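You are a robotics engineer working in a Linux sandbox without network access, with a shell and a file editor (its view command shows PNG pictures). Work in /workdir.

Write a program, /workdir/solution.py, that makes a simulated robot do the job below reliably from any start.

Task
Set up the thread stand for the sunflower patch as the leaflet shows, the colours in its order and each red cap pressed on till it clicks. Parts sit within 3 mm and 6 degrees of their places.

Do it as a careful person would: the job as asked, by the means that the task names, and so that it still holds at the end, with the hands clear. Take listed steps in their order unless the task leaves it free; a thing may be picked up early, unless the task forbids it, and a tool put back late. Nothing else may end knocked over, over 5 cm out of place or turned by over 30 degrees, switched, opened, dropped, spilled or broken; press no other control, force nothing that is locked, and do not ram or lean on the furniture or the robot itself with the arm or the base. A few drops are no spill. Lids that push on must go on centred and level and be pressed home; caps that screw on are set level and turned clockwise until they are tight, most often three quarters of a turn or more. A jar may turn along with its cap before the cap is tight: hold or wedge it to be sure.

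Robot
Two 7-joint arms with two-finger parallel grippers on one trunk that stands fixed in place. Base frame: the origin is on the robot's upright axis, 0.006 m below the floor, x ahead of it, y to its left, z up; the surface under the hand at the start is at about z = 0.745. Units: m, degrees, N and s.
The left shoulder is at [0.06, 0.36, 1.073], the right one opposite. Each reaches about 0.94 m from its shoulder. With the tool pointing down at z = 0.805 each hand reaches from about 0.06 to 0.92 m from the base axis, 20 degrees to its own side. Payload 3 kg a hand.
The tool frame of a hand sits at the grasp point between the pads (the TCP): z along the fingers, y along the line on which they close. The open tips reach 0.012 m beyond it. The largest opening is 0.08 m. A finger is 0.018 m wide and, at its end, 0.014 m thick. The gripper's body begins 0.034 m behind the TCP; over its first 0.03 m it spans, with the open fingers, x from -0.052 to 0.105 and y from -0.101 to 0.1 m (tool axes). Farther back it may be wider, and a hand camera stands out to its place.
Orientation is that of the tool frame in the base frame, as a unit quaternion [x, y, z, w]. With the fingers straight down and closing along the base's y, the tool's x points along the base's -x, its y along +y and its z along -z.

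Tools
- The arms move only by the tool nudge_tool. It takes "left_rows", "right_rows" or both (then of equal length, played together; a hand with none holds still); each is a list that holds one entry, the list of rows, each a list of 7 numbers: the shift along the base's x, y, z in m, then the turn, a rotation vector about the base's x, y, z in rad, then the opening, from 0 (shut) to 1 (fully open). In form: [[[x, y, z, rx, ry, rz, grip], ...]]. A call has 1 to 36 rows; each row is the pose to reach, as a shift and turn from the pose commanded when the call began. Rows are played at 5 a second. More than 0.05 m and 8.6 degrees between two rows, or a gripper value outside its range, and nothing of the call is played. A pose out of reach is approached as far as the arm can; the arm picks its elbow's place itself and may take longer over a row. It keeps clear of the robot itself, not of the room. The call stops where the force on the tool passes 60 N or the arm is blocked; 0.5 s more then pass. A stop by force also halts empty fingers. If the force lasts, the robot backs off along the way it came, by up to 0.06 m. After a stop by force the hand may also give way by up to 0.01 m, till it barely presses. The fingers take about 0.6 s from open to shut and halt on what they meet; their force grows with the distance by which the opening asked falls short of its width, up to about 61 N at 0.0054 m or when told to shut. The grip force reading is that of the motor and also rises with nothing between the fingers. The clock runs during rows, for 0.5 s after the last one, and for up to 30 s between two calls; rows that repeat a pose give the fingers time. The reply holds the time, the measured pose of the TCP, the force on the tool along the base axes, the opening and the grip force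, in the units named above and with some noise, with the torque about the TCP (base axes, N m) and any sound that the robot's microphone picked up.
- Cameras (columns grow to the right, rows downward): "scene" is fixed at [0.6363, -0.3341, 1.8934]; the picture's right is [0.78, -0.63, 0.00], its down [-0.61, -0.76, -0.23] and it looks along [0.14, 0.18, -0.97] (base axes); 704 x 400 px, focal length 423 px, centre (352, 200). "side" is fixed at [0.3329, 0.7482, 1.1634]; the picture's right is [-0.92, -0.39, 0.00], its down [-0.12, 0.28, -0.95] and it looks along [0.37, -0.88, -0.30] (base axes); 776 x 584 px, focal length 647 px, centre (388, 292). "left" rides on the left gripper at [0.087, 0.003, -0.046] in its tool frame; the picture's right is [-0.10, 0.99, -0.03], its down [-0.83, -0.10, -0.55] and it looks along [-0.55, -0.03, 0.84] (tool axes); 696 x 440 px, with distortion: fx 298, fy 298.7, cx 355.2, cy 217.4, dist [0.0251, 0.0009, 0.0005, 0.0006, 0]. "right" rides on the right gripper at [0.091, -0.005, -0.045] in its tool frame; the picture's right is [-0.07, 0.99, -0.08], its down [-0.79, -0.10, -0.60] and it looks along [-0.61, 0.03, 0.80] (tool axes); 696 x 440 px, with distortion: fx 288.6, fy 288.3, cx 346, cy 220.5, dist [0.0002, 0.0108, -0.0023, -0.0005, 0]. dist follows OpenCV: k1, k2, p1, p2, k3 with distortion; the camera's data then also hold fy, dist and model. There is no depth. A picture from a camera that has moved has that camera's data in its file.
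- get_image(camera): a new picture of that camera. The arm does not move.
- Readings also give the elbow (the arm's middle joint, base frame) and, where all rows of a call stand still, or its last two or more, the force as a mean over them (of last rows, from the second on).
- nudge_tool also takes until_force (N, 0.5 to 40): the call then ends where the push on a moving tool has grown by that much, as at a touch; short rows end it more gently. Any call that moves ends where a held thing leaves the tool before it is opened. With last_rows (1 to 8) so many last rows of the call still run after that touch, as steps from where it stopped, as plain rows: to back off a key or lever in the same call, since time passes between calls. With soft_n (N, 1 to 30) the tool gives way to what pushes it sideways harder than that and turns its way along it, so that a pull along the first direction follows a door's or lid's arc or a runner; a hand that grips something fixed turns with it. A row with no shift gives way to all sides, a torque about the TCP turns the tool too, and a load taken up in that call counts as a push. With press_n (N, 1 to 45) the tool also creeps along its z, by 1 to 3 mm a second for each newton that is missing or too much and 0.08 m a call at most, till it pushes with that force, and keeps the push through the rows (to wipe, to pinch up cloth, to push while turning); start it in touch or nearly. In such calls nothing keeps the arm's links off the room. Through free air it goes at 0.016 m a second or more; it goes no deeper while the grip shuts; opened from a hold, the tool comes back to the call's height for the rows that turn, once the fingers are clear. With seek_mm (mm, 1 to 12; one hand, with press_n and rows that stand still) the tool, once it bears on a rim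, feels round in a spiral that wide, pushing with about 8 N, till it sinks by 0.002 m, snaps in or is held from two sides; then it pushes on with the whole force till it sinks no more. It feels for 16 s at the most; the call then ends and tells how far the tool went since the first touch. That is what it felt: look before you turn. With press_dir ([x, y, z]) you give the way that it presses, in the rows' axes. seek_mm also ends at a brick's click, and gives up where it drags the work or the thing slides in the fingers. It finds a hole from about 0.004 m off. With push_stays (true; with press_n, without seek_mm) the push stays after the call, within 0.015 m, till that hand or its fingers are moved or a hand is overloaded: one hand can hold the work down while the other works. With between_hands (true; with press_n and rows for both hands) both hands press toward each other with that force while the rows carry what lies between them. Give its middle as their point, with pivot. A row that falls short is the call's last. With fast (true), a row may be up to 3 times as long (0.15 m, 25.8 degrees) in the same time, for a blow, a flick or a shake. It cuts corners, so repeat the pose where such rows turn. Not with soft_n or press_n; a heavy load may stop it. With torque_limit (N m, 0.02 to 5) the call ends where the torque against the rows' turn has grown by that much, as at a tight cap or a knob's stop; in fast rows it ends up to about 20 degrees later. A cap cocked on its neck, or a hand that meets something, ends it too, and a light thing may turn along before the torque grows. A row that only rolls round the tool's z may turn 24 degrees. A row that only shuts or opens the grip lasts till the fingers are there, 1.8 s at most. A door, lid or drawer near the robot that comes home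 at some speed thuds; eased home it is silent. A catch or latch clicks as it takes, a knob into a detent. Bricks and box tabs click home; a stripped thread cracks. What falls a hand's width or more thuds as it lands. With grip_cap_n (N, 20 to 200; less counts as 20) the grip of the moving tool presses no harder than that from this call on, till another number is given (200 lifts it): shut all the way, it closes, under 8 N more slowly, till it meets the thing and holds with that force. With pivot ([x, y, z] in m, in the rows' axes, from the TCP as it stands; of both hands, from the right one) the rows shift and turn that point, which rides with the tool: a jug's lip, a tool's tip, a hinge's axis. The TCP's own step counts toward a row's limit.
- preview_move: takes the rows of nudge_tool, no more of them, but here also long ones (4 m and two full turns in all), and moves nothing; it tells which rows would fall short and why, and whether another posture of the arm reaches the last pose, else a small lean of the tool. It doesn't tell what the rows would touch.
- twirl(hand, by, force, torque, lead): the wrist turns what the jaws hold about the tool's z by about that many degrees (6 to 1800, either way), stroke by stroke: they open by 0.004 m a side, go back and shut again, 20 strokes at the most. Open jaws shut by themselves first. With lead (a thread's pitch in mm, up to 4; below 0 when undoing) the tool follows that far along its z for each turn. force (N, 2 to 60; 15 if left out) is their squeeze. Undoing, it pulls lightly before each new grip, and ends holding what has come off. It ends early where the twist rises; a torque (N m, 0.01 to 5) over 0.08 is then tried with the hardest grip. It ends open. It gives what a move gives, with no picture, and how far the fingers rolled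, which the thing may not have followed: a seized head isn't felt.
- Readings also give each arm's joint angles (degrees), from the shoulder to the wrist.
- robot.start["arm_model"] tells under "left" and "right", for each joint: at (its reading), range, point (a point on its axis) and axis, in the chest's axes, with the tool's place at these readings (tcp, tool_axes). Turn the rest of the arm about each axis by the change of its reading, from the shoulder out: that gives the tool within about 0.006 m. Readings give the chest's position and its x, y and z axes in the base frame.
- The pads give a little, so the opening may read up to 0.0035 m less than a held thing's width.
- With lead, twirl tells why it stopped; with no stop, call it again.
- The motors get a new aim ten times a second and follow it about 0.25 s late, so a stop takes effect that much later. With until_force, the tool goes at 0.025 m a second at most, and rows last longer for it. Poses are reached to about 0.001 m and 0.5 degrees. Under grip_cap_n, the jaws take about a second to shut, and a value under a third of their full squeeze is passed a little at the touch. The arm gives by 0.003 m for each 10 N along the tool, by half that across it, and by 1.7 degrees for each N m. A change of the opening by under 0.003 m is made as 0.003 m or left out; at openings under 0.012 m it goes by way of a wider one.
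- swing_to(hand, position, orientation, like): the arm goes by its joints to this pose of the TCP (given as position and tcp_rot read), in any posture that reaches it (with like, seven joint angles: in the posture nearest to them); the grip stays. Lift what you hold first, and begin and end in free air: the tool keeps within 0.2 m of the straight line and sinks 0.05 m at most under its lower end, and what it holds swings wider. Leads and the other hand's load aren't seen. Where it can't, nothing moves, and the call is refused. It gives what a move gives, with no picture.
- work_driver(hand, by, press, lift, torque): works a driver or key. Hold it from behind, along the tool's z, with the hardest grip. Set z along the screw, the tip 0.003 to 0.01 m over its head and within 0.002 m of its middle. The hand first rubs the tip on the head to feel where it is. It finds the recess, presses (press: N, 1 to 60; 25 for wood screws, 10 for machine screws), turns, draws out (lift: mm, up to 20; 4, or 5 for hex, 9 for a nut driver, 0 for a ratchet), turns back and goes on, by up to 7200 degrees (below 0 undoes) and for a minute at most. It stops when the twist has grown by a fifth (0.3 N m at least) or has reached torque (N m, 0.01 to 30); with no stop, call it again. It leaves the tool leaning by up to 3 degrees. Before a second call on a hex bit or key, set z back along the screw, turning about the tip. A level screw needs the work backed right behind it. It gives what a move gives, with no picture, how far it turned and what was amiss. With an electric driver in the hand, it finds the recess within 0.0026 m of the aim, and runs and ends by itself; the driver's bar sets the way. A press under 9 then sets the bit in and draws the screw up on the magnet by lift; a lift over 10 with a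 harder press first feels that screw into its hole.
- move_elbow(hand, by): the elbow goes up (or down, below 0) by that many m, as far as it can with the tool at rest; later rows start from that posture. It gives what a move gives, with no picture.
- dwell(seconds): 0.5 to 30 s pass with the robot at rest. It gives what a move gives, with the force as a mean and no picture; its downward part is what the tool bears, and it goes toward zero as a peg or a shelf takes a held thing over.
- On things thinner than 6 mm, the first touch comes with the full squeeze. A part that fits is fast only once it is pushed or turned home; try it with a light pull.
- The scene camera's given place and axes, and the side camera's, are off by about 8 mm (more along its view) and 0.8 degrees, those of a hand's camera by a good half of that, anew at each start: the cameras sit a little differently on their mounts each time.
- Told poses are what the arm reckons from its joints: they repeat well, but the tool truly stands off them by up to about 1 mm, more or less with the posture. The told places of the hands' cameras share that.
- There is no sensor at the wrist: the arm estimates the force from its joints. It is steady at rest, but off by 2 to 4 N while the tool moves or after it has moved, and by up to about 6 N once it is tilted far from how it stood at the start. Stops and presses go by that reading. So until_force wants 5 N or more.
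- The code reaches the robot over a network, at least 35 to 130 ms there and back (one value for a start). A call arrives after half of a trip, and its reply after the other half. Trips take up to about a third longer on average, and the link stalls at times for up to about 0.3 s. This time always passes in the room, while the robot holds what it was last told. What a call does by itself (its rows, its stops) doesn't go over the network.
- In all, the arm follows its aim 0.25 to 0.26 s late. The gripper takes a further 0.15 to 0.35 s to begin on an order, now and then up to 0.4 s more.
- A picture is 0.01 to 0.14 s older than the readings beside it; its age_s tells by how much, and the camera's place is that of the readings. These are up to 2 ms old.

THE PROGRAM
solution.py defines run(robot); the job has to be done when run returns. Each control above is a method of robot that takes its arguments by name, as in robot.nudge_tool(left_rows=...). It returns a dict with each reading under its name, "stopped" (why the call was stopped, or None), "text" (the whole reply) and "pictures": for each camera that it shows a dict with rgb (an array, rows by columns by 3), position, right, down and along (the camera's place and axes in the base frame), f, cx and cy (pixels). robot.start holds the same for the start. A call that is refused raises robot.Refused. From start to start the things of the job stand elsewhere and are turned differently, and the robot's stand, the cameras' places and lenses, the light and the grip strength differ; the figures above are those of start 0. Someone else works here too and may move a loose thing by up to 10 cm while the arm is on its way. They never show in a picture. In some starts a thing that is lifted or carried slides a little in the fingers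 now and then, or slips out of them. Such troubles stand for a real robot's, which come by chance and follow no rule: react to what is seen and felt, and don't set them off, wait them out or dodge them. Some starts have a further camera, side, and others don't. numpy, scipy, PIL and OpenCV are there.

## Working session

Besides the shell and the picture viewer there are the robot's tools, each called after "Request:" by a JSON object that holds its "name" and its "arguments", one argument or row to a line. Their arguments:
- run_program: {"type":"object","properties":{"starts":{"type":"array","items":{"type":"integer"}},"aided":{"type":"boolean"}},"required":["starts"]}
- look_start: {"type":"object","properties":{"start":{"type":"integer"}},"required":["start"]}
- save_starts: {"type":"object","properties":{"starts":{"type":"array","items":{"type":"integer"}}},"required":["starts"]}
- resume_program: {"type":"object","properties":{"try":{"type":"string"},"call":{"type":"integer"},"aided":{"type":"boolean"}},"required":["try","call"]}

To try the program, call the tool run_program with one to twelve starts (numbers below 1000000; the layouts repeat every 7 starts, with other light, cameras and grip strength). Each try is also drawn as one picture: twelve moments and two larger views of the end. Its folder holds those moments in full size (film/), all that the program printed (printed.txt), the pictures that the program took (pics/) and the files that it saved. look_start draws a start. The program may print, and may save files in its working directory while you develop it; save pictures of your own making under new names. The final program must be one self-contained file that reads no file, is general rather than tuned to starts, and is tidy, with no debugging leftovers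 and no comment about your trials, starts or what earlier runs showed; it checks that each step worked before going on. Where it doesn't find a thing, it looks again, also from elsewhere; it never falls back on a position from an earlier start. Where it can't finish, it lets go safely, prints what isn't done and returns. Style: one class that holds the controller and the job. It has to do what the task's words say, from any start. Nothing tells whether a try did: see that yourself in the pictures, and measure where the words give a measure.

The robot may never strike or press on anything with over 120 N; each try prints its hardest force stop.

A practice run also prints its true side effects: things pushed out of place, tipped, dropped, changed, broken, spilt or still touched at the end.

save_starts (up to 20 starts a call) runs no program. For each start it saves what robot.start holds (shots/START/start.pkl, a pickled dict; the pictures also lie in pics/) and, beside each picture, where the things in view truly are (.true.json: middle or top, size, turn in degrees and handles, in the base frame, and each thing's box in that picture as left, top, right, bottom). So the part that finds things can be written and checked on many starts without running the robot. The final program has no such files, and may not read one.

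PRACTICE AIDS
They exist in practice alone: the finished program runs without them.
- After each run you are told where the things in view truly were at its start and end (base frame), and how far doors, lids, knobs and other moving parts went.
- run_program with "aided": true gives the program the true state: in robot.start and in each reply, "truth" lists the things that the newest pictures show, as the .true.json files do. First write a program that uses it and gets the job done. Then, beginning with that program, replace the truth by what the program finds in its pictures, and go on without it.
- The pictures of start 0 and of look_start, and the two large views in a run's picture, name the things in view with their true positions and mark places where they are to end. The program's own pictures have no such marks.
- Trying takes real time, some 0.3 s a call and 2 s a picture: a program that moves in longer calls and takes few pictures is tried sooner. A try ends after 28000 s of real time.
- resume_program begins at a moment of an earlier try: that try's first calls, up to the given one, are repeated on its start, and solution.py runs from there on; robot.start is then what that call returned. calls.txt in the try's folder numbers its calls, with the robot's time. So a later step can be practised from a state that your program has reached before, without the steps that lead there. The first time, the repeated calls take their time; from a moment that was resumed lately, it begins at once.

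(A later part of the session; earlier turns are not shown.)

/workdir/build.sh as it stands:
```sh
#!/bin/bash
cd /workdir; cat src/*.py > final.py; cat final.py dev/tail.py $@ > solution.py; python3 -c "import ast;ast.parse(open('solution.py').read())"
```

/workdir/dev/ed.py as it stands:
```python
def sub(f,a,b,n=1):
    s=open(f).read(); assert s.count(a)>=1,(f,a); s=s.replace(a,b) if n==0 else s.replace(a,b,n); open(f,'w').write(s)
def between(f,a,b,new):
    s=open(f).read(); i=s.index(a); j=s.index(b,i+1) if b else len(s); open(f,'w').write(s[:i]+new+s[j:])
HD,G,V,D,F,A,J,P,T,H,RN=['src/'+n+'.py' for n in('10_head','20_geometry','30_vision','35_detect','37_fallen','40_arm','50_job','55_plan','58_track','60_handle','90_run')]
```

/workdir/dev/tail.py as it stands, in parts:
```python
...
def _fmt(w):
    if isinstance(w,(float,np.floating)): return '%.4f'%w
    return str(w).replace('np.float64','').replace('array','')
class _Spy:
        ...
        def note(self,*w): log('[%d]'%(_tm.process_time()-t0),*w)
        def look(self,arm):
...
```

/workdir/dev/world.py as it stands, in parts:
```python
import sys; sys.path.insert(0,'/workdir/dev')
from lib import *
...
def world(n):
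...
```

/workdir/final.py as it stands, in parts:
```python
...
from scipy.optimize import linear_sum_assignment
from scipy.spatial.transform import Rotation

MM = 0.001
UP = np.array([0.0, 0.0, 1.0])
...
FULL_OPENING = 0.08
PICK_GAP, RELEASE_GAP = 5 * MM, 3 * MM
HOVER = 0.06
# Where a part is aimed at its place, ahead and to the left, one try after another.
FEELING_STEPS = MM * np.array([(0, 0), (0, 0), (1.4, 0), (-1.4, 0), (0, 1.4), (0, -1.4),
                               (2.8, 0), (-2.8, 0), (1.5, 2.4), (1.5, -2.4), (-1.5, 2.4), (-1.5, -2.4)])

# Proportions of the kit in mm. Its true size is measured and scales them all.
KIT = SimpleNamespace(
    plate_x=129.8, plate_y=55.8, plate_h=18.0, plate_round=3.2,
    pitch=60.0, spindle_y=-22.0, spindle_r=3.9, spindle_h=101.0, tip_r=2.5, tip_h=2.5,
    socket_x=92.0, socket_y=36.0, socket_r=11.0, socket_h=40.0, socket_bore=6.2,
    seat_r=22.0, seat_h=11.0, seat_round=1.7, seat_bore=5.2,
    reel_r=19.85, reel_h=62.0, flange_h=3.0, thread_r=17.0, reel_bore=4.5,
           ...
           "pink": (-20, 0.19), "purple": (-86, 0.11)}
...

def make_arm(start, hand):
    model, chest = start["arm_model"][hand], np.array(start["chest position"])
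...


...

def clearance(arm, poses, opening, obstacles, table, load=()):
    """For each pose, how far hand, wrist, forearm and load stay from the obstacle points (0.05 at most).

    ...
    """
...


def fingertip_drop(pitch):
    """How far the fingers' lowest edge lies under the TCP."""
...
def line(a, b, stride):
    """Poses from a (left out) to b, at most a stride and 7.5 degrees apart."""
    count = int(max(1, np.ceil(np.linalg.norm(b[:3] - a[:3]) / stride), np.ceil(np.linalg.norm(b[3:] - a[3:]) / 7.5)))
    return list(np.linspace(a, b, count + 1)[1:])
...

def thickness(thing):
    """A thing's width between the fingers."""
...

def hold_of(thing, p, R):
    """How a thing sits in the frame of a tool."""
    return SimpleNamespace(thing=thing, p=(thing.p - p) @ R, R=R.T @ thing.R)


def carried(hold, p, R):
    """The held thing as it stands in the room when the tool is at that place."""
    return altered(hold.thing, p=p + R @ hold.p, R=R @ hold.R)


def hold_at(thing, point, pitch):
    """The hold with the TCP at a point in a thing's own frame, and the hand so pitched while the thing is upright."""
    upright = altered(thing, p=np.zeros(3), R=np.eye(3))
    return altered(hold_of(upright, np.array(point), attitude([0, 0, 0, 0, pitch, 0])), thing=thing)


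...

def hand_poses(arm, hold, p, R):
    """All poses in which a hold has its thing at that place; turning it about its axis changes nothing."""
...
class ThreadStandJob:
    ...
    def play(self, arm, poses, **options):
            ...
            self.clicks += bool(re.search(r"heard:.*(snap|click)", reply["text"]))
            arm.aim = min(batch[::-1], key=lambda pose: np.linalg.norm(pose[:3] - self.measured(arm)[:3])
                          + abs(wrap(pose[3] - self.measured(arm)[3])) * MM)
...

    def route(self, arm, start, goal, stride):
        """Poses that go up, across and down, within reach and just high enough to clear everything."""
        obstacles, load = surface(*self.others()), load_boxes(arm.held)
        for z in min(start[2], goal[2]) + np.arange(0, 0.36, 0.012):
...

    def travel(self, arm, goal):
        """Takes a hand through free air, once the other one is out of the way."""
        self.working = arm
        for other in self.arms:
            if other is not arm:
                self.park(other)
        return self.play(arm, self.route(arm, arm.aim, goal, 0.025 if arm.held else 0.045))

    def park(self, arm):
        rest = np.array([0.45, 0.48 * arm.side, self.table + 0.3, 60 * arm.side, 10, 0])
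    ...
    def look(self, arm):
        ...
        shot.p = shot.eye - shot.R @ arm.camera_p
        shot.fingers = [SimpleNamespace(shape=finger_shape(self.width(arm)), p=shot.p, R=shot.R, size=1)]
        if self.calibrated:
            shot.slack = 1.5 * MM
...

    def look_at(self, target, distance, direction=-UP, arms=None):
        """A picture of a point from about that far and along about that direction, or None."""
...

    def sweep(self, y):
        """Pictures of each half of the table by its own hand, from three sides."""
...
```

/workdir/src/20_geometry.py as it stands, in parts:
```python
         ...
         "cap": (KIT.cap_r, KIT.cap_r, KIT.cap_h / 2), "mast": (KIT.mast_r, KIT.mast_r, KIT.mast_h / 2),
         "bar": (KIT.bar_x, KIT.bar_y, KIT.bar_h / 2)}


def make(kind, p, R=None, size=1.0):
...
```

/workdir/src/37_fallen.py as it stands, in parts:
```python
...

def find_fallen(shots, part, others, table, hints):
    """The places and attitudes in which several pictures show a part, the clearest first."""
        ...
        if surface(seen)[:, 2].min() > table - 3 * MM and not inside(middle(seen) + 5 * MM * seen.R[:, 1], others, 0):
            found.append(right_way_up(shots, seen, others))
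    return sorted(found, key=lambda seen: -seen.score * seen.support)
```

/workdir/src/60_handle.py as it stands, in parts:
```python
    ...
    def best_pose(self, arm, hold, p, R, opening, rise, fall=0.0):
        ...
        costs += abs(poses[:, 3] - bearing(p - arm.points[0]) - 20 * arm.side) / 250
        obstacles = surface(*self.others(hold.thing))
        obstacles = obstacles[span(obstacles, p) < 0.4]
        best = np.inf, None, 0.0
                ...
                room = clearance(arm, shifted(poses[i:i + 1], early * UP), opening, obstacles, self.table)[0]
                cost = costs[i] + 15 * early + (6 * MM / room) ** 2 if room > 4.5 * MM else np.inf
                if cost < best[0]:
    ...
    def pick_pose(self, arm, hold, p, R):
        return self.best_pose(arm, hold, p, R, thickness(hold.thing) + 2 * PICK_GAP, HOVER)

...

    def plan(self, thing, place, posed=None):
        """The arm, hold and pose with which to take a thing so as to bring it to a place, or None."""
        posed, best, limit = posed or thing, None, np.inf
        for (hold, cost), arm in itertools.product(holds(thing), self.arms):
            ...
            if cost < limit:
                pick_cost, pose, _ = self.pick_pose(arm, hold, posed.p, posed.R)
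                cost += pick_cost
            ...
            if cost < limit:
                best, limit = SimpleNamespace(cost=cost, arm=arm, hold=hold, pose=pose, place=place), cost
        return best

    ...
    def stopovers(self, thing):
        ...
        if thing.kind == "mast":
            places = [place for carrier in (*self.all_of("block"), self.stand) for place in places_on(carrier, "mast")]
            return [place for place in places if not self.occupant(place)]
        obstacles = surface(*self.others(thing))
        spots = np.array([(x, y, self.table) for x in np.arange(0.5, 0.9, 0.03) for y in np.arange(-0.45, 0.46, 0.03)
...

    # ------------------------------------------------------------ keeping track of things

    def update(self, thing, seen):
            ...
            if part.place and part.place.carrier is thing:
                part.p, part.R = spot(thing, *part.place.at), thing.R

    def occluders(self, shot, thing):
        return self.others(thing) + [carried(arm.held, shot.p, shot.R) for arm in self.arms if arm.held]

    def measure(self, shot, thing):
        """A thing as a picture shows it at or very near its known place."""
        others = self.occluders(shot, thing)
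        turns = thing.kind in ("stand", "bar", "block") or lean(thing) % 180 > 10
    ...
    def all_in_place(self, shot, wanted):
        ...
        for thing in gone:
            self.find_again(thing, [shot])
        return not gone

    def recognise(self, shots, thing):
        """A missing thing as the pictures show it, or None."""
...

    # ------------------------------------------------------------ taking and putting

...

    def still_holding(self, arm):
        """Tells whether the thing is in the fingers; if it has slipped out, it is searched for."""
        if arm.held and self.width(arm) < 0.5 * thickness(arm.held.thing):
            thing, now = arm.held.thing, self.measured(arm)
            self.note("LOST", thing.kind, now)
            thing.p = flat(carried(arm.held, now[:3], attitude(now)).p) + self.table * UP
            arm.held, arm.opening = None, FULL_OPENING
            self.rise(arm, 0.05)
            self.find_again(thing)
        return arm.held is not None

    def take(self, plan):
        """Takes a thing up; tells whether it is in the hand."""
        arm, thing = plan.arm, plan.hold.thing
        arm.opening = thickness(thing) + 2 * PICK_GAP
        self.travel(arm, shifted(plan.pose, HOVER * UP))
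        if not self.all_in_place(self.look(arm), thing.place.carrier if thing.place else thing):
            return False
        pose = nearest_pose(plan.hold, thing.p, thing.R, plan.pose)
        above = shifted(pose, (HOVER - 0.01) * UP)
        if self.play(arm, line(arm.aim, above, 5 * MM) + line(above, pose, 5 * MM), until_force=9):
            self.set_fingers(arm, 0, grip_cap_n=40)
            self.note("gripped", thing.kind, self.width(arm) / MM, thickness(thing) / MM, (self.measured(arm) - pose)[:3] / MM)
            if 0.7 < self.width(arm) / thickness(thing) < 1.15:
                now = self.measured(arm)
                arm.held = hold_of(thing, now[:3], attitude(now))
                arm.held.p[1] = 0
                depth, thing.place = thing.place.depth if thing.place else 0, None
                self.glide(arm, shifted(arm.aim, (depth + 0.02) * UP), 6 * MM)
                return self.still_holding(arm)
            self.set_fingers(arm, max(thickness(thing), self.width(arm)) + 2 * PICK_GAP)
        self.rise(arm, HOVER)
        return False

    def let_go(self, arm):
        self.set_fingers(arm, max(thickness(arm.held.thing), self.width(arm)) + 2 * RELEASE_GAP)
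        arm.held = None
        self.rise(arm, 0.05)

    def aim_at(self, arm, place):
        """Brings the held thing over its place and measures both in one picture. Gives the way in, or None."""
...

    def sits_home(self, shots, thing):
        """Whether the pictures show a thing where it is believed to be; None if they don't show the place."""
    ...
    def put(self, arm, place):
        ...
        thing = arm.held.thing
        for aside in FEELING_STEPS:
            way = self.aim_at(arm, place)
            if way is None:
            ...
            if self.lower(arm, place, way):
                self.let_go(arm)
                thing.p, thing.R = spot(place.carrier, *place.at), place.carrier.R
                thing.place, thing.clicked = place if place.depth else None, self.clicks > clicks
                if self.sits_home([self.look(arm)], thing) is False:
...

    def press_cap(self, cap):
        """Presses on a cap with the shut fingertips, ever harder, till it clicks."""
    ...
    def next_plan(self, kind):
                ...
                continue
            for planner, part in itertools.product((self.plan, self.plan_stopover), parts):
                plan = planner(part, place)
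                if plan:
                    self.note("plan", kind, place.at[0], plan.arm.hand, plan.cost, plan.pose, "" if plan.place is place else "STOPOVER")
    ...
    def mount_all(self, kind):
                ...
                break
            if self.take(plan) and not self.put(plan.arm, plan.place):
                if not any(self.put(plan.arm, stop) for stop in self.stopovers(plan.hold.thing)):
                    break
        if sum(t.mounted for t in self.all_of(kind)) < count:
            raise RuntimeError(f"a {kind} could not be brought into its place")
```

View /workdir/v/a.jpg

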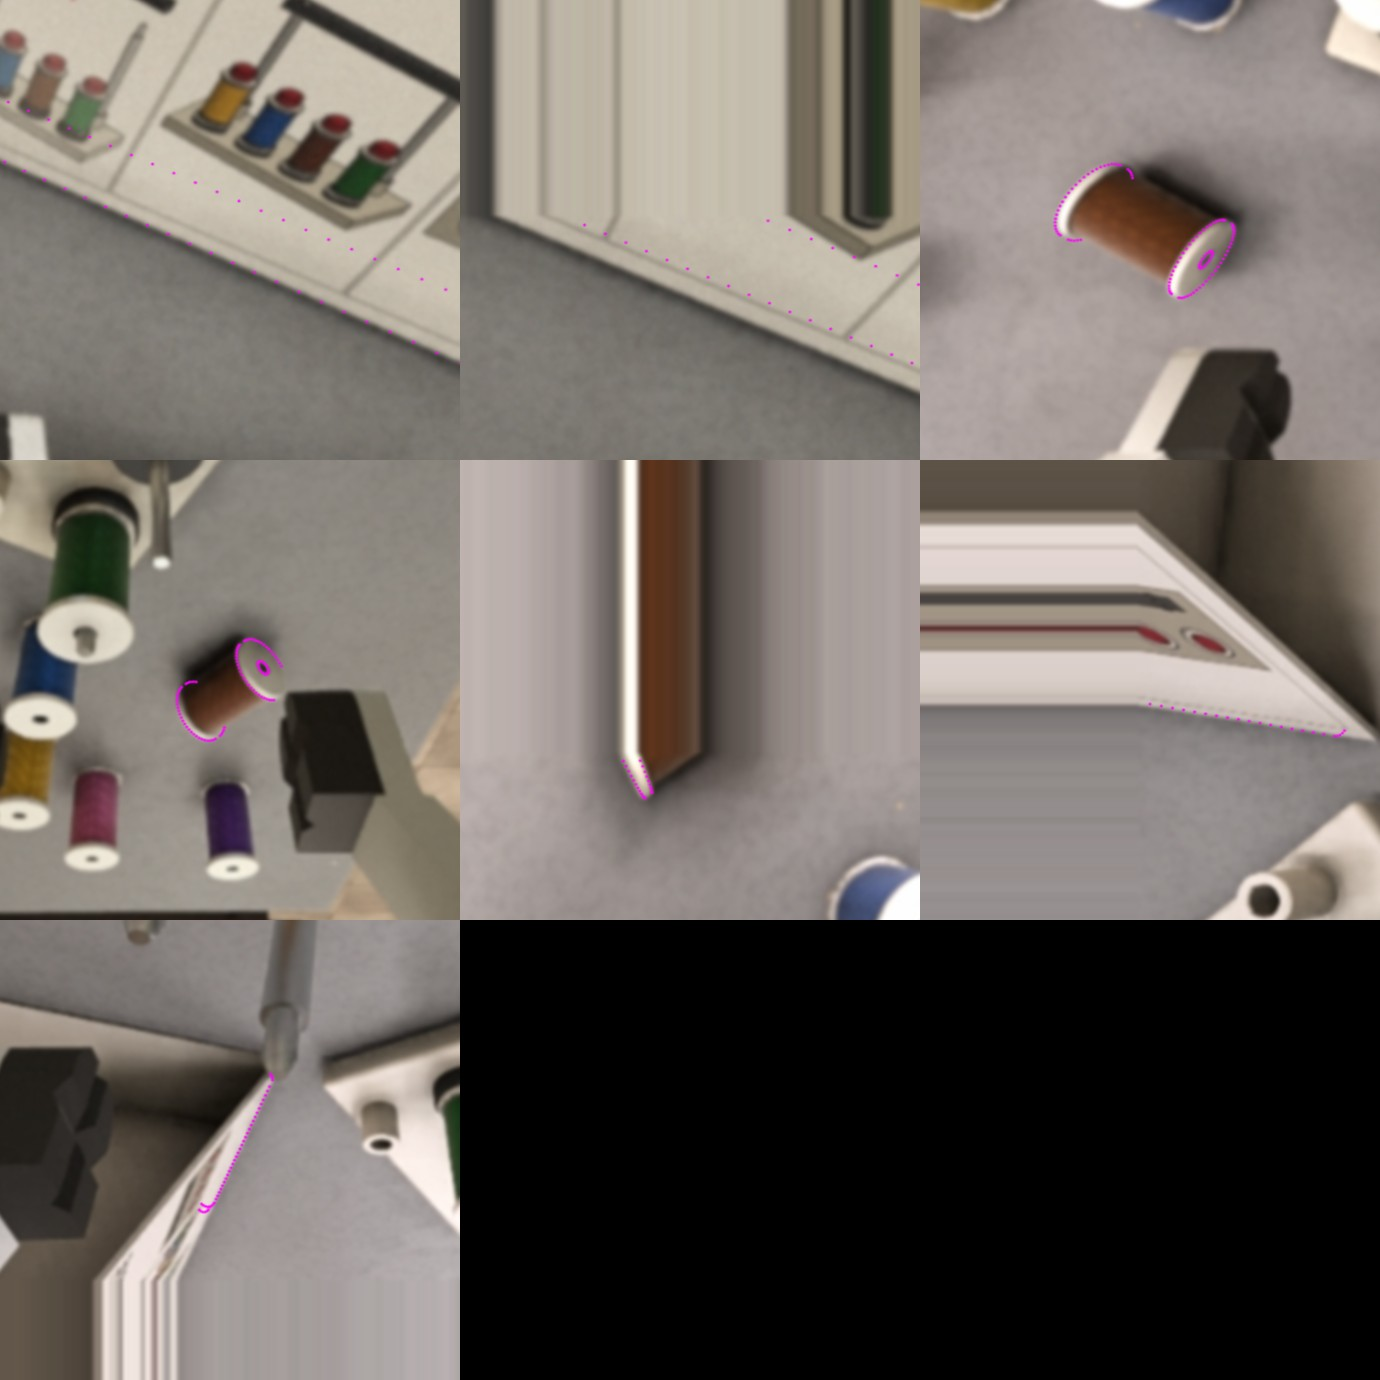

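```bash
cd /workdir && python3 - <<'E'
import sys; sys.path.insert(0,'dev')
from ed import *
between(HD,"FEELING_STEPS =","\n# Proportions","FEELING_STEPS = MM * np.array([(0, 0), (0, 0), (1.4, 0), (-1.4, 0), (0, 1.4), (0, -1.4), (2.8, 0), (-2.8, 0)])\n")
sub(F,'''def find_fallen(''','''def settled(part, table):
    """A part set level, and onto the table, if it was measured as nearly so."""
    R = part.R if part.kind == "bar" else pointing(part.R[:, 2])
    upward = max(np.vstack([R.T, -R.T]), key=lambda axis: axis[2])
    part, level = altered(part, R=R), posed(part, middle(part), turn(np.cross(upward, UP)) @ R)
    if abs(surface(level) - surface(part)).max() < 2.5 * MM:
        part = level
    height = surface(part)[:, 2].min() - table
    return altered(part, p=part.p - height * UP) if abs(height) < 3 * MM else part


def find_fallen(''')
sub(F,"found.append(right_way_up(shots, seen, others))","found.append(settled(right_way_up(shots, seen, others), table))")

# ---- arm
between(A,'def clearance(','def fingertip_drop','''def hand_at(p, R, opening):
    """A hand as a thing in the room."""
    return SimpleNamespace(kind="hand", shape=finger_shape(opening) + HAND_BODY, p=p, R=R, size=1.0)


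def hand_room(frames, opening, obstacles, load=()):
    """For each place and axes of the tool, how far hand and load stay from the obstacle points (0.05 at most).

    The fingers are known better than the rest and count 4 mm more room than they have.
    """
    fingers = finger_shape(opening)
    solids = fingers + HAND_BODY + list(load)
    mid, half = (np.array([getattr(s, name) for s in solids])[:, None] for name in ("mid", "half"))
    credit = 4 * MM * (np.arange(len(solids)) < len(fingers))[:, None]
    low, high = (mid - half).min(0) - 0.05, (mid + half).max(0) + 0.05
    result = []
    for p, R in frames:
        local = (obstacles - p) @ R
        local = local[((local > low) & (local < high)).all(1)]
        result.append((np.linalg.norm(np.maximum(abs(local - mid) - half, 0), axis=2) + credit).min(initial=0.05))
    return np.array(result)


def clearance(arm, poses, opening, obstacles, table, load=()):
    """Like hand_room, but the forearm counts too, and the table, which only fingers and load may come near."""
    frames = list(zip(poses[:, :3], attitude(poses)))
    result = hand_room(frames, opening, obstacles, load)
    for i, (p, R) in enumerate(frames):
        back = unit(flat(arm.points[0] - p))
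        wrist = p - WRIST * R[:, 2] + 0.088 * unit(back - (back @ R[:, 2]) * R[:, 2])
        tall = obstacles[obstacles[:, 2] > wrist[2] - 0.11] - wrist
        forearm = unit(unit(flat(arm.points[0] - wrist)) + 0.3 * UP)
        beside = tall - np.clip(tall @ forearm, 0, 0.35)[:, None] * forearm
        beside = np.hypot(np.maximum(span(beside, 0) - 0.07, 0), beside[:, 2]) - 0.06
        lowest = min(wrist[2] - 0.06, *(p[2] + s.mid @ R[2] - s.half @ abs(R[2]) for s in HAND_BODY))
        result[i] = min(result[i], beside.min(initial=0.05), lowest - table)
    return result


def crowding(room):
    """The cost of having only so much room."""
    return np.where(room > 4.5 * MM, (6 * MM / np.maximum(room, MM)) ** 2, np.inf)


''')
sub(A,'''def make_arm(''','''def backed(poses, distance):
    """Poses drawn back along the fingers."""
    return shifted(poses, -distance * attitude(poses)[..., 2])


def moved_with(pose, before, after):
    """A pose that keeps its place against a thing that has moved."""
    change = after.R @ before.R.T
    return pose_of(after.p + change @ (pose[:3] - before.p), change @ attitude(pose), pose[3])


def make_arm(''')
sub(A,'''at most a stride and 7.5 degrees apart."""
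    count = int(max(1, np.ceil(np.linalg.norm(b[:3] - a[:3]) / stride), np.ceil(np.linalg.norm(b[3:] - a[3:]) / 7.5)))''','''at most a stride and 8 degrees apart."""
    count = int(np.ceil(max(1, np.linalg.norm(b[:3] - a[:3]) / stride, abs(b[3:] - a[3:]).sum() / 8)))''')
between(A,'def thickness(','def carried(','''def hold_of(thing, p, R):
    """How a thing sits in the frame of a tool, and its width between the fingers."""
    across = abs(R[:, 1] @ thing.R)
    if thing.kind != "bar":
        across[:2] = np.linalg.norm(across[:2]), 0
    return SimpleNamespace(thing=thing, p=(thing.p - p) @ R, R=R.T @ thing.R,
                           width=2 * across @ PARTS[thing.kind] * MM * thing.size)


def reseated(hold, seen, p, R):
    """A hold with its thing where it was seen while the tool was at that place."""
    return altered(hold_of(seen, p, R), thing=hold.thing, width=hold.width)


''')
sub(A,'''def hand_poses(''','''def fallen_grips(thing, table):
    """The ways for level fingers to take a part as it has fallen. A rod taken askew swings into line."""
    along = thing.R[:, 0 if thing.kind == "bar" else 2]
    level = abs(along[2]) < 0.01
    rod_like = thing.kind in ("mast", "bar")
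    turns = range(0, 360, 20 if abs(along[2]) > 0.99 else 90 if level and not rod_like else 180)
    skews = (0, -20, 20, -40, 40) if level and rod_like else (0,)
    offsets = {"mast": (0, -30, 30, -55, 55), "bar": (0, -40, 40, -70, 70), "reel": (0, -13, 13, -29, 29)}.get(thing.kind, (0,))
    for angle, skew, offset, pitch in itertools.product(turns, skews, offsets, (-10, 0, 15, 30, 42, 50)):
        point = middle(thing) + offset * MM * thing.size * along
        lined_up = altered(thing, p=point + yawed(skew) @ (thing.p - point), R=yawed(skew) @ thing.R)
        for bite in {min(depth, point[2] - table - 1 * MM) for depth in (11 * MM, 4.5 * MM)}:
            pose = np.array([*point + (fingertip_drop(pitch) - bite) * UP, bearing(along) + angle + skew, pitch, 0])
            hold = altered(hold_of(lined_up, pose[:3], attitude(pose)), thing=thing)
            swath = (hold.width + 0.03 * abs(np.sin(np.radians(skew)))) / np.cos(np.radians(skew))
            if offset == 0 or angle % 180 == 0:
                yield SimpleNamespace(pose=pose, hold=hold, opening=swath + 2 * PICK_GAP, swung=lined_up if skew else None,
                                      cost=abs(pitch - 15) / 60 + abs(skew) / 15 + abs(offset) / 100 - 50 * bite)


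def second_holds(first):
    """The holds by which the other hand can take a held part: cost, hold, and its place in the first tool's frame."""
    origin, axes = np.zeros(3), np.eye(3)
    thing = carried(first, origin, axes)
    first_hand = surface(hand_at(origin, axes, first.width))
    first_hand = first_hand[np.linalg.norm(first_hand, axis=1) < 0.2]
    options = []
    for (hold, cost), way_up in itertools.product(holds(first.thing), [thing, flipped(thing)][:1 + (thing.kind in REVERSIBLE)]):
        tools = [way_up.R @ yawed(spin) @ hold.R.T for spin in range(0, 360, 180 if thing.kind == "bar" else 15)]
        frames = [(way_up.p - R @ hold.p, R) for R in tools if R[2, 2] < 0.3]
        costs = cost + crowding(np.minimum(*(hand_room(frames, hold.width + gap, first_hand) for gap in (0, 2 * PICK_GAP))))
        options += [SimpleNamespace(cost=c, hold=hold, p=p, R=R) for c, (p, R) in zip(costs, frames) if c < np.inf]
    return sorted(options, key=lambda option: option.cost)


def hand_poses(''')
sub(G,'''         "bar": (KIT.bar_x, KIT.bar_y, KIT.bar_h / 2)}
''','''         "bar": (KIT.bar_x, KIT.bar_y, KIT.bar_h / 2)}
REVERSIBLE = ("seat", "reel", "bar")
''')

# ---- job
sub(J,'''            arm.aim = min(batch[::-1]''','''            if "left the tool" in reply["text"]:
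                self.readings.update(self.robot.dwell(seconds=2))  # the fingers shut, the thing comes to rest
            arm.aim = min(batch[::-1]''')
sub(J,'''    def route(self''','''    def partner(self, arm):
        return next(other for other in self.arms if other is not arm)

    def in_hand(self, arm):
        """The held thing as it stands in the room."""
        now = self.measured(arm)
        return carried(arm.held, now[:3], attitude(now))

    def busy_hand(self, arm):
        """A hand that holds something stays where it is: a list with that hand, or else an empty one."""
        now = self.measured(arm)
        return [hand_at(now[:3], attitude(now), self.width(arm))] if arm.held else []

    def obstacles(self, arm):
        other = self.partner(arm)
        return surface(*self.others(), *self.busy_hand(other), *([self.in_hand(other)] if other.held else []))

    def route(self''')
sub(J,"obstacles, load = surface(*self.others()), load_boxes(arm.held)","obstacles, load = self.obstacles(arm), load_boxes(arm.held)")
between(J,"    def travel(","    def park(",'''    def travel(self, arm, goal):
        """Takes a hand through free air, once the other one, if it is empty, is out of the way."""
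        if not self.partner(arm).held:
            self.park(self.partner(arm))
            self.working = arm
        return self.play(arm, self.route(arm, arm.aim, goal, 0.025 if arm.held else 0.045))

''')
sub(J,"p=shot.p, R=shot.R, size=1)]\n","p=shot.p, R=shot.R, size=1),\n                        *self.busy_hand(self.partner(arm))]\n")
between(J,"    def look_at(","    def sweep(",'''    def look_at(self, target, distance, direction, arms=None, unlike=()):
        """A picture of a point from about that far and along about that direction, or None.

        unlike: pictures whose viewpoints are not to be taken again.
        """
        options = []
        for arm in arms or [arm for arm in self.arms if arm.held] or self.arms:
            views = itertools.product(distance * np.array([1, 1.25, 1.6]), range(0, 360, 20), (-45, -30, -15, 0, 15, 25, 35))
            poses = wound(arm, [self.view_pose(arm, target, *view) for view in views])
            eyes = poses[:, :3] + attitude(poses) @ arm.camera_p
            cost = (strain(arm, poses) + 4 * np.linalg.norm((target - eyes) / distance - unit(direction), axis=1)
                    + abs(poses[:, 3] - arm.aim[3]) / 200 + span(poses[:, :3], arm.aim[:3])
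                    + sum(10 * (np.linalg.norm(unit(target - eyes) - unit(target - shot.eye), axis=1) < 0.35) for shot in unlike))
            obstacles = self.obstacles(arm)
            options += [(c, arm, pose, obstacles) for c, pose in zip(cost, poses) if c < np.inf and pose[2] > self.table + 0.06]
        for _, arm, pose, obstacles in sorted(options, key=lambda option: option[0])[:60]:
            if clearance(arm, pose[None], arm.opening, obstacles, self.table, load_boxes(arm.held))[0] > 0.03:
                self.travel(arm, pose)
                return self.look(arm)
        return None

    def look_around(self, target, distance):
        """Pictures of a point from three sides."""
        shots = []
        for direction in ([0.2, 0, -1], [0.4, 0.55, -1], [0.4, -0.55, -1]):
            shots += filter(None, [self.look_at(target, distance, direction, unlike=shots)])
        return shots

''')

s=open(H).read()
plan=s[:s.index("    # ------------------------------------------------------------ keeping track")]
track=s[len(plan):s.index("    # ------------------------------------------------------------ taking and putting")]
open(P,'w').write(plan); open(T,'w').write(track); open(H,'w').write(s[len(plan)+len(track):])

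sub(P,"        obstacles = surface(*self.others(hold.thing))\n","        costs[(abs(poses[:, 4] - 20) > 40) | (abs(poses[:, 5]) > 12)] = np.inf\n        obstacles = surface(*self.others(hold.thing))\n")
sub(P,"cost = costs[i] + 15 * early + (6 * MM / room) ** 2 if room > 4.5 * MM else np.inf","cost = costs[i] + 15 * early + crowding(room)")
sub(P,"thickness(hold.thing)","hold.width",0)
sub(P,"def plan(self, thing, place, posed=None):","def plan(self, thing, place, standing=None):")
sub(P,"posed, best, limit = posed or thing, None, np.inf","standing, best, limit = standing or thing, None, np.inf")
sub(P,"posed.p, posed.R","standing.p, standing.R")
sub(P,"to take a thing so as","to take an upright thing so as")
sub(P,'''                best, limit = SimpleNamespace(cost=cost, arm=arm, hold=hold, pose=pose, place=place), cost
''','''                limit = cost
                best = SimpleNamespace(cost=cost, arm=arm, hold=hold, pose=pose, opening=hold.width + 2 * PICK_GAP, place=place)
''')
open(P,'a').write('''    def plan_rescue(self, thing, place):
        """Like plan, for a thing that has fallen over: the hold may also be one to pass it to the other hand."""
        obstacles = surface(*self.others(thing))
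        near = KDTree(obstacles)
        grips = [grip for grip in fallen_grips(thing, self.table)
                 if not grip.swung or near.query(surface(grip.swung))[0].min() > 8 * MM]
        options = []
        for arm in self.arms:
            poses = wound(arm, [grip.pose for grip in grips])
            costs = np.maximum(strain(arm, poses), strain(arm, shifted(poses, HOVER * UP)))
            for grip, pose, cost in zip(grips, poses, costs):
                if cost < np.inf:
                    cost += grip.cost + crowding(clearance(arm, pose[None], grip.opening, obstacles, self.table)[0])
                if cost < np.inf:
                    options.append(altered(grip, cost=cost, arm=arm, pose=pose, place=place))
        plans = []
        for plan in sorted(options, key=lambda option: option.cost)[:40]:
            onward = self.place_pose(plan.arm, plan.hold, place).cost
            if onward > 2:
                onward = min([onward] + [2 + second.cost for second in second_holds(plan.hold)[:1]])
            if onward < np.inf:
                plans.append(altered(plan, cost=plan.cost + onward))
            if len(plans) == 10:
                break
        return min(plans, key=lambda plan: plan.cost, default=None)

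    def plan_meeting(self, giver, place):
        """The poses in which the hands meet, each from its own side, and the taker's hold; or None."""
        def effort(arm, poses):
            costs = np.full(len(poses), np.inf)
            inward = (attitude(poses)[:, 1, 2] * arm.side < -0.35) & (abs(poses[:, 5]) < 55) & (abs(poses[:, 4]) < 95)
            costs[inward] = np.maximum(strain(arm, poses[inward]), strain(arm, backed(poses[inward], HOVER)))
            return 2 * costs + (poses[:, 4:] ** 2).sum(1) / 90 ** 2

        taker, seconds, onward = self.partner(giver), second_holds(giver.held), {}
        for second in seconds:
            if id(second.hold) not in onward:
                onward[id(second.hold)] = min(self.place_pose(taker, second.hold, place).cost, 3)
            second.cost += onward[id(second.hold)]
        obstacles = surface(*self.others())
        for height in (0.2, 0.27, 0.34):
            angles = itertools.product(range(0, 360, 15), range(-75, 76, 15), range(-45, 46, 15))
            giving = wound(giver, [(0.62, 0, self.table + height, *turned) for turned in angles])
            costs = effort(giver, giving)
            giving, costs = giving[costs < 2], costs[costs < 2]
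            options = []
            for second in sorted(seconds, key=lambda second: second.cost)[:12]:
                taking = wound(taker, pose_of(giving[:, :3] + attitude(giving) @ second.p, attitude(giving) @ second.R))
                options += [SimpleNamespace(cost=cost, giving=a, taking=b, hold=second.hold) for cost, a, b
                            in zip(second.cost + costs + effort(taker, taking), giving, taking) if cost < np.inf]
            for meeting in sorted(options, key=lambda option: option.cost)[:30]:
                if all(clearance(arm, pose[None], FULL_OPENING, obstacles, self.table, load_boxes(arm.held))[0] > 0.03
                       for arm, pose in ((giver, meeting.giving), (taker, meeting.taking))):
                    return meeting
        return None

''')
sub(HD,"from scipy.spatial.transform","from scipy.spatial import KDTree\nfrom scipy.spatial.transform")

sub(T,"[carried(arm.held, shot.p, shot.R) for arm in self.arms if arm.held]","[self.in_hand(arm) for arm in self.arms if arm.held]")
sub(T,"def occluders(self, shot, thing):","def occluders(self, thing):")
sub(T,"self.occluders(shot, thing)","self.occluders(thing)")
sub(T,"self.find_again(thing, [shot])","self.find_again(thing)")
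sub(T,"part.p, part.R = spot(thing, *part.place.at), thing.R","part.p = spot(thing, *part.place.at)")
between(T,"    def recognise(",None,'''    def free_places(self, kind):
        carriers = [self.stand] + (self.all_of("block") if kind == "mast" else [])
        return [place for carrier in carriers for place in places_on(carrier, kind) if not self.occupant(place)]

    def recognise(self, shots, thing):
        """A missing thing as the pictures show it, or None."""
        def genuine(seen):
            shares = thread_shares(shots, seen, others) if thing.kind == "reel" else None
            self.note("candidate", seen.p, lean(seen), seen.support, getattr(seen, "score", 0))
            return seen.support > 0.5 and (shares is None or colour_gaps(shares)[list(THREADS).index(thing.colour)] < 1.5)

        others = self.others(thing)
        if thing.kind != "mast":
            upright = [fit(shots, seen, others, freedom_on_table(thing.kind))
                       for seen in detect(shots, thing.kind, self.table, self.size, others)]
            for seen in sorted(upright, key=lambda seen: span(seen.p, thing.p) - seen.support):
                if seen.support > (0.75 if thing.kind in PARTS else 0.6) and genuine(seen):
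                    return right_way_up(shots, seen, others)
        if thing.kind not in PARTS:
            return None
        hints = [altered(thing, p=spot(place.carrier, *place.at), R=place.carrier.R) for place in self.free_places(thing.kind)]
        return next(filter(genuine, find_fallen(shots, thing, others, self.table, hints)), None)

    def find_again(self, thing):
        """Looks for a thing that was moved or has fallen: where it was last, then all over the table."""
        thing.place, thing.mounted, thing.clicked = None, False, False
        targets = [np.array([x, y, 0]) for x in (0.6, 0.87) for y in (-0.5, -0.17, 0.17, 0.5)]
        targets = [thing.p] + sorted(targets, key=lambda target: span(target, thing.p))
        visited = []
        while targets:
            visited.append(flat(targets.pop(0)) + self.table * UP)
            seen = self.recognise(self.look_around(visited[-1], 0.3), thing)
            if seen and span(seen.p, visited).min() > 0.13:
                targets.insert(0, surface(seen).mean(0))
            elif seen:
                self.note("found again", thing.kind, thing.p, seen.p, lean(seen))
                thing.p, thing.R = seen.p, seen.R
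                self.update(thing, seen)
                for place in self.free_places(thing.kind) if thing.kind in PARTS and lean(thing) < 8 else []:
                    if np.linalg.norm(spot(place.carrier, *place.at) - thing.p) < 6 * MM:
                        thing.place = place
                return
        self.things = [other for other in self.things if other is not thing]
        if thing.kind != "reel" or thing.colour in self.order:
            raise RuntimeError(f"a {thing.kind} was lost and not found again")

    def search_hold(self, arm, shots):
        """Finds how a thing has slid in the fingers; the first picture is that of the hand that holds it."""
        tool, thing = shots[0], self.in_hand(arm)
        step = 1.5 if thing.kind in ("mast", "bar") else 3
        guessed = []
        for tip in np.arange(-30, 31, step):
            R = turn(np.radians(tip) * tool.R[:, 1])
            guessed.append(slide(shots, altered(thing, p=tool.p + R @ (thing.p - tool.p), R=R @ thing.R), [], 0.014, tool.R.T[::2]))
        fitted = [fit(shots, guess, [], (2, 0.5, 2, 0.3, 2, 0.3, 0), (4, 3, 2), tool.p, tool.R)
                  for guess in [thing] + sorted(guessed, key=lambda guess: -guess.score)[:3]]
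        seen = max(fitted, key=lambda seen: seen.support + 0.1 * (seen is fitted[0]))
        self.note("hold", thing.kind, (middle(seen) - middle(thing)) / MM, np.degrees(Rotation.from_matrix(seen.R @ thing.R.T).as_rotvec() @ tool.R), fitted[0].support, seen.support, seen.share)
        arm.held = reseated(arm.held, seen, tool.p, tool.R)

    def measure_hold(self, arm, shot, in_doubt):
        """Finds how the held thing sits in the fingers. In doubt, the other hand looks from the side."""
        thing = self.in_hand(arm)
        seen = fit([shot], thing, [], (2, 0.5, 2, 0.3, 2, 0.3, 0), (3, 2, 2), shot.p, shot.R)
        self.note("own", thing.kind, (middle(seen) - middle(thing)) / MM, seen.support)
        if in_doubt or seen.support < 0.65 or thing.kind == "mast":  # its own hand sees a mast end on
            across = shot.R[:, 1] * np.sign(shot.R[1, 1] * arm.side)
            side = self.look_at(middle(thing), 0.3, across - 0.3 * UP, [self.partner(arm)])
            if side:
                return self.search_hold(arm, [self.look(arm), side])
        arm.held = reseated(arm.held, seen, shot.p, shot.R)

''')

between(H,"    def still_holding(","    def aim_at(",'''    def still_holding(self, arm):
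        """Tells whether the thing is in the fingers; if it has slipped out, it is searched for."""
        if arm.held and self.width(arm) < 0.5 * arm.held.width:
            thing = arm.held.thing
            self.note("LOST", thing.kind, self.measured(arm))
            thing.p = flat(self.in_hand(arm).p) + self.table * UP
            arm.held, arm.opening = None, FULL_OPENING
            self.rise(arm, 0.05)
            self.find_again(thing)
        return arm.held is not None

    def grip(self, arm, hold, poses):
        """Feels along the poses to a thing and closes the fingers; tells whether they hold it."""
        opening = arm.opening
        self.play(arm, poses, until_force=9)
        if np.linalg.norm((self.measured(arm) - poses[-1])[:3]) < 3.5 * MM:
            self.set_fingers(arm, 0, grip_cap_n=40)
            now = self.measured(arm)
            self.note("gripped", hold.thing.kind, self.width(arm) / MM, hold.width / MM, (now - poses[-1])[:3] / MM)
            if 0.7 < self.width(arm) / hold.width < 1.15:
                arm.held = reseated(hold, carried(hold, poses[-1][:3], attitude(poses[-1])), now[:3], attitude(now))
                arm.held.p[1] = hold.p[1]
                return True
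            self.set_fingers(arm, opening)
        return False

    def take(self, plan):
        """Takes a thing up; tells whether it is in the hand."""
        arm, thing = plan.arm, plan.hold.thing
        arm.opening, before = plan.opening, altered(thing)
        self.travel(arm, shifted(plan.pose, HOVER * UP))
        if not self.all_in_place(self.look(arm), thing.place.carrier if thing.place else thing):
            return False
        pose = moved_with(plan.pose, before, thing)
        above = shifted(pose, (HOVER - 0.01) * UP)
        if not self.grip(arm, plan.hold, line(arm.aim, above, 5 * MM) + line(above, pose, 5 * MM)):
            self.rise(arm, HOVER)
            self.find_again(thing)
            return False
        way_out = (thing.place.depth + 0.02) * thing.R[:, 2] if thing.place else 0.02 * UP
        thing.place = None
        self.glide(arm, shifted(arm.aim, way_out), 6 * MM)
        return self.still_holding(arm)

    def let_go(self, arm):
        self.set_fingers(arm, max(arm.held.width, self.width(arm)) + 2 * RELEASE_GAP)
        arm.held = None

    def hand_over(self, giver, place):
        """Passes the held thing to the other hand, which takes it by its top."""
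        taker = self.partner(giver)
        for _ in range(4):
            meeting = self.still_holding(giver) and self.plan_meeting(giver, place)
            if not meeting:
                return
            self.note("meeting", meeting.cost, meeting.giving, meeting.taking)
            taker.opening = meeting.hold.width + 2 * PICK_GAP
            if not (self.travel(giver, meeting.giving) and self.travel(taker, backed(meeting.taking, 2 * HOVER))):
                continue
            self.search_hold(giver, [self.look(giver), self.look(taker)])
            pose = moved_with(meeting.taking, meeting.thing, self.in_hand(giver))
            if np.linalg.norm((pose - meeting.taking)[:3]) > 4 * MM or abs(pose - meeting.taking)[3:].max() > 5:
                continue
            self.glide(taker, backed(pose, 0.045))
            if self.grip(taker, meeting.hold, line(taker.aim, pose, 4 * MM)):
                self.let_go(giver)
                self.glide(giver, backed(giver.aim, 2 * HOVER), 0.012)
                return
            self.glide(taker, backed(taker.aim, 2 * HOVER), 0.012)

''')
sub(P,"                    return meeting\n","                    return altered(meeting, thing=carried(giver.held, meeting.giving[:3], attitude(meeting.giving)))\n")
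sub(P,"backed(poses[inward], HOVER)","backed(poses[inward], 2 * HOVER)")
between(H,"    def aim_at(","    def sits_home(",'''    def aim_at(self, arm, place, in_doubt):
        """Brings the held thing over its place and measures both in one picture. Gives the way in, or None."""
        for _ in range(4):
            way = self.place_pose(arm, arm.held, place) if self.still_holding(arm) else None
            if way is None or way.pose is None:
                break
            view = shifted(way.pose, (place.depth + 0.022) * UP)
            if arm.held.thing.kind == "bar" and place.depth:  # it would hide the stand
                view = shifted(view, 0.03 * yawed(view[3])[:, 0] - 0.08 * place.carrier.R[:, 1] + 0.01 * UP)
            self.travel(arm, view)
            if not self.still_holding(arm):
                break
            shot, carrier = self.look(arm), place.carrier
            if place.depth:
                carrier = self.measure(shot, place.carrier)
                self.note("measure", carrier.kind, (carrier.p - place.carrier.p) / MM, carrier.support, carrier.share)
                if carrier.support < 0.55:
                    self.find_again(place.carrier)
                    continue
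                self.update(place.carrier, carrier)
            self.measure_hold(arm, shot, in_doubt)
            pose = nearest_pose(arm.held, spot(carrier, *place.at), carrier.R @ way.tilt, way.pose)
            if np.linalg.norm(pose[:3] - way.pose[:3]) < 4 * MM and abs(pose - way.pose)[3:].max() < 3:
                return altered(way, pose=pose)
        return None

    def lower(self, arm, place, way):
        """Lowers the held thing into its place, or onto the table, till it touches; tells whether it got there."""
        def at(height):
            return shifted(way.pose, height * UP)

        above, end = at(place.depth + 4 * MM), at(way.early or (-1 if place.depth else -4) * MM)
        entered = at(max(place.depth - 7 * MM, 0))
        over = at(max(arm.aim[2] - way.pose[2] - 4 * MM, place.depth + 0.01))
        self.play(arm, line(arm.aim, over, 0.015) + line(over, above, 7 * MM))
        if self.still_holding(arm):
            self.play(arm, line(above, entered, 1.5 * MM) + line(entered, end, 3.5 * MM), until_force=9)
        short = self.measured(arm)[2] - way.pose[2] - way.early
        self.note("down", short / MM, "of", place.depth / MM, "early", way.early / MM, (self.measured(arm) - way.pose)[:2] / MM)
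        return self.still_holding(arm) and short < (4.5 if place.depth else 10) * MM

''')
sub(H,"for aside in FEELING_STEPS:\n            way = self.aim_at(arm, place)","for misses, aside in enumerate(FEELING_STEPS):\n            way = self.aim_at(arm, place, misses > 0)")
sub(H,"                self.let_go(arm)\n                thing.p","                self.let_go(arm)\n                self.rise(arm, 0.05)\n                thing.p")
sub(H,"    def press_cap(",'''    def deliver(self, arm, place):
        """Gets the held thing to a place or a stopover, through the other hand if need be; tells if the hands are empty."""
        thing = arm.held.thing
        for last_hand in (False, True):
            if self.put(arm, place) or any(self.put(arm, stop) for stop in self.stopovers(thing)):
                break
            if not last_hand:
                self.hand_over(arm, place)
                arm = self.partner(arm)
            if not arm.held:
                break
        return not any(arm.held for arm in self.arms)

    def press_cap(''')
sub(H,'''            if self.take(plan) and not self.put(plan.arm, plan.place):
                if not any(self.put(plan.arm, stop) for stop in self.stopovers(plan.hold.thing)):
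                    break
''','''            if self.take(plan) and not self.deliver(plan.arm, plan.place):
                break
''')
sub(H,'''            for planner, part in itertools.product((self.plan, self.plan_stopover), parts):
                plan = planner(part, place)
''','''            for planner, part in itertools.product((self.plan, self.plan_stopover, self.plan_rescue), parts):
                plan = (lean(part) < 8 or planner == self.plan_rescue) and planner(part, place)
''')
sub(P,'''            places = [place for carrier in (*self.all_of("block"), self.stand) for place in places_on(carrier, "mast")]
            return [place for place in places if not self.occupant(place)]
''','''            return self.free_places("mast")
''')
E
cat > dev/rescue.py <<'E'
import sys; sys.path.insert(0,'/workdir/dev')
from world import *
rng=np.random.default_rng(int(sys.argv[1]))
for kind,tilt in [a.split(':') for a in sys.argv[2:]]:
  for i in range(4):
    n=rng.integers(7); job=world(n); ks=list(PARTS)
    for k in ks[:ks.index(kind)]:
        for t,pl in zip([t for t in job.all_of(k) if k!='reel' or t.colour],places_on(job.stand,k)): t.p,t.place,t.mounted=spot(job.stand,*pl.at),pl,True
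    t=job.all_of(kind)[0]; t.place=None; near=KDTree(surface(*job.others(t))); p0=t.p
    while True:
        R=yawed(rng.uniform(0,360))@turn([np.radians(float(tilt)),0,0]); c=p0+(job.stand.p-p0)*rng.uniform(0,.6)+[*rng.normal(0,.04,2),0]
        f=posed(t,c,R); f.p+=(job.table-surface(f)[:,2].min())*UP; f=settled(f,job.table)
        if near.query(surface(f))[0].min()>.008: break
    t.p,t.R=f.p,f.R; place=places_on(job.stand,kind)[0]; t0=time.time()
    pl=job.plan_rescue(t,place); t1=time.time()
    if not pl: print(kind,n,'NO PICK',middle(t),bearing(t.R[:,2])); continue
    pl.arm.held=pl.hold; d=job.place_pose(pl.arm,pl.hold,place).cost; m=job.plan_meeting(pl.arm,place)
    print(kind,n,pl.arm.hand,'c%.1f'%pl.cost,pl.pose[3:5].round(),'w%.0f off%.0f direct %.1f'%(pl.hold.width/MM,span(pl.pose[:3],middle(t))/MM,d),'t%.0f+%.0f'%(t1-t0,time.time()-t1),m and ('c%.1f z%.2f'%(m.cost,m.giving[2]-job.table),m.giving[3:].round(),m.taking[3:].round(),round(job.place_pose(job.partner(pl.arm),m.hold,place).cost,1)),flush=True)
E
./build.sh; export OMP_NUM_THREADS=1; (python3 dev/rescue.py 1 reel:90 cap:180 bar:90 > /tmp/a.txt 2>&1 & python3 dev/rescue.py 2 mast:90 cap:90 seat:25 > /tmp/b.txt 2>&1; wait); cat /tmp/a.txt /tmp/b.txt | sed 's/array//g; s/np.float64//g'
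```

```text
/workdir/final.py:1339: UserWarning: Gimbal lock detected. Setting third angle to zero since it is not possible to uniquely determine all angles.
  poses = hand_poses(arm, hold, p, R)
/workdir/dev/rescue.py:17: UserWarning: Gimbal lock detected. Setting third angle to zero since it is not possible to uniquely determine all angles.
  pl.arm.held=pl.hold; d=job.place_pose(pl.arm,pl.hold,place).cost; m=job.plan_meeting(pl.arm,place)
reel 3 left c2.1 [252.  15.] w40 off29 direct inf t13+3 ('c1.6 z0.20', ([240.,  75.,  15.]), ([-254.,   46.,  -32.]), (0.3))
reel 3 NO PICK [0.6555 0.1309 0.7558] 55.120675120966524
reel 0 left c2.1 [105.  15.] w38 off28 direct inf t15+2 ('c2.3 z0.20', ([240.,  60.,  30.]), ([-222.,   30.,  -51.]), (0.8))
reel 1 left c2.8 [132.  15.] w38 off13 direct inf t16+3 ('c4.3 z0.20', ([ 90., -45.,   0.]), ([-270.,   58.,    0.]), inf)
cap 5 right c2.6 [-20.  15.] w26 off0 direct inf t3+1 ('c2.9 z0.20', ([-150.,  -30.,  -45.]), ([ 78., -87., -21.]), (0.9))
cap 6 right c2.3 [-120.   15.] w26 off0 direct inf t3+1 ('c2.9 z0.20', ([-180.,  -15.,  -45.]), ([ 63., -88., -16.]), (0.9))
cap 2 right c2.2 [-40.  15.] w27 off0 direct inf t3+1 ('c2.8 z0.20', ([-150.,  -30.,  -45.]), ([ 79., -88., -23.]), (0.9))
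cap 5 right c2.7 [-200.   15.] w26 off0 direct inf t3+1 ('c2.8 z0.20', ([-150.,  -30.,  -45.]), ([ 80., -88., -23.]), (0.9))
bar 5 left c3.0 [97. 15.] w12 off0 direct inf t8+1 ('c3.0 z0.20', ([225.,  15.,  45.]), ([-135.,  -10.,  -45.]), (0.4))
bar 2 right c2.6 [-86.  15.] w13 off40 direct inf t6+1 ('c4.2 z0.20', ([-195.,   45.,  -45.]), ([ 24.,  -7., -38.]), inf)
bar 5 right c4.1 [-79.  15.] w12 off38 direct inf t8+1 ('c4.2 z0.20', ([-195.,   45.,  -45.]), ([ 24.,  -7., -38.]), inf)
bar 2 left c2.6 [46. 15.] w13 off40 direct inf t6+2 ('c2.5 z0.20', ([195.,  45.,  45.]), ([-24.,  -7.,  38.]), (1.2))
/workdir/dev/rescue.py:17: UserWarning: Gimbal lock detected. Setting third angle to zero since it is not possible to uniquely determine all angles.
  pl.arm.held=pl.hold; d=job.place_pose(pl.arm,pl.hold,place).cost; m=job.plan_meeting(pl.arm,place)
mast 5 right c2.0 [-33.  15.] w11 off0 direct inf t8+1 ('c0.8 z0.20', ([-90., -45.,   0.]), ([270.,  58.,   0.]), (0.0))
mast 1 NO PICK [ 0.8297 -0.0071  0.7363] 150.9470274868273
mast 6 right c4.0 [49. 30.] w11 off29 direct inf t2+1 ('c0.6 z0.20', ([-270.,   45.,    0.]), ([ 90., -47.,   0.]), (0.0))
mast 4 right c2.5 [-48.  30.] w11 off0 direct inf t9+1 ('c0.8 z0.20', ([-90., -45.,   0.]), ([270.,  43.,   0.]), (0.0))
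/workdir/final.py:1339: UserWarning: Gimbal lock detected. Setting third angle to zero since it is not possible to uniquely determine all angles.
  poses = hand_poses(arm, hold, p, R)
cap 0 right c3.5 [-258.   15.] w12 off0 direct inf t7+1 ('c3.9 z0.20', ([-45., -15.,  45.]), ([236.,  94., -11.]), (0.9))
cap 4 NO PICK [ 0.8551 -0.2019  0.7613] -152.11190052789198
cap 2 right c4.4 [-245.    0.] w13 off0 direct inf t5+1 ('c4.5 z0.20', ([-165.,  -15.,  -45.]), ([274.,  94.,  11.]), (1.0))
cap 3 right c3.4 [-172.   15.] w13 off0 direct inf t14+1 ('c3.9 z0.20', ([-210.,   15.,  -45.]), ([251.,  94., -11.]), (1.0))
seat 5 right c1.0 [-161.   15.] w41 off0 direct 1.4 t3+2 ('c2.6 z0.20', ([-240.,   60.,  -45.]), ([ 98., -71.,  27.]), (0.8))
seat 3 right c0.4 [-173.   15.] w44 off0 direct 0.9 t2+2 ('c2.2 z0.20', ([-75., -60.,  30.]), ([118., -43.,  44.]), (0.8))
seat 0 NO PICK [ 0.7097 -0.1878  0.7596] 133.47147044386472
seat 4 right c0.8 [-153.    0.] w43 off0 direct 1.1 t1+3 ('c2.4 z0.20', ([-45., -45.,  45.]), ([113., -71.,  27.]), (0.8))
```

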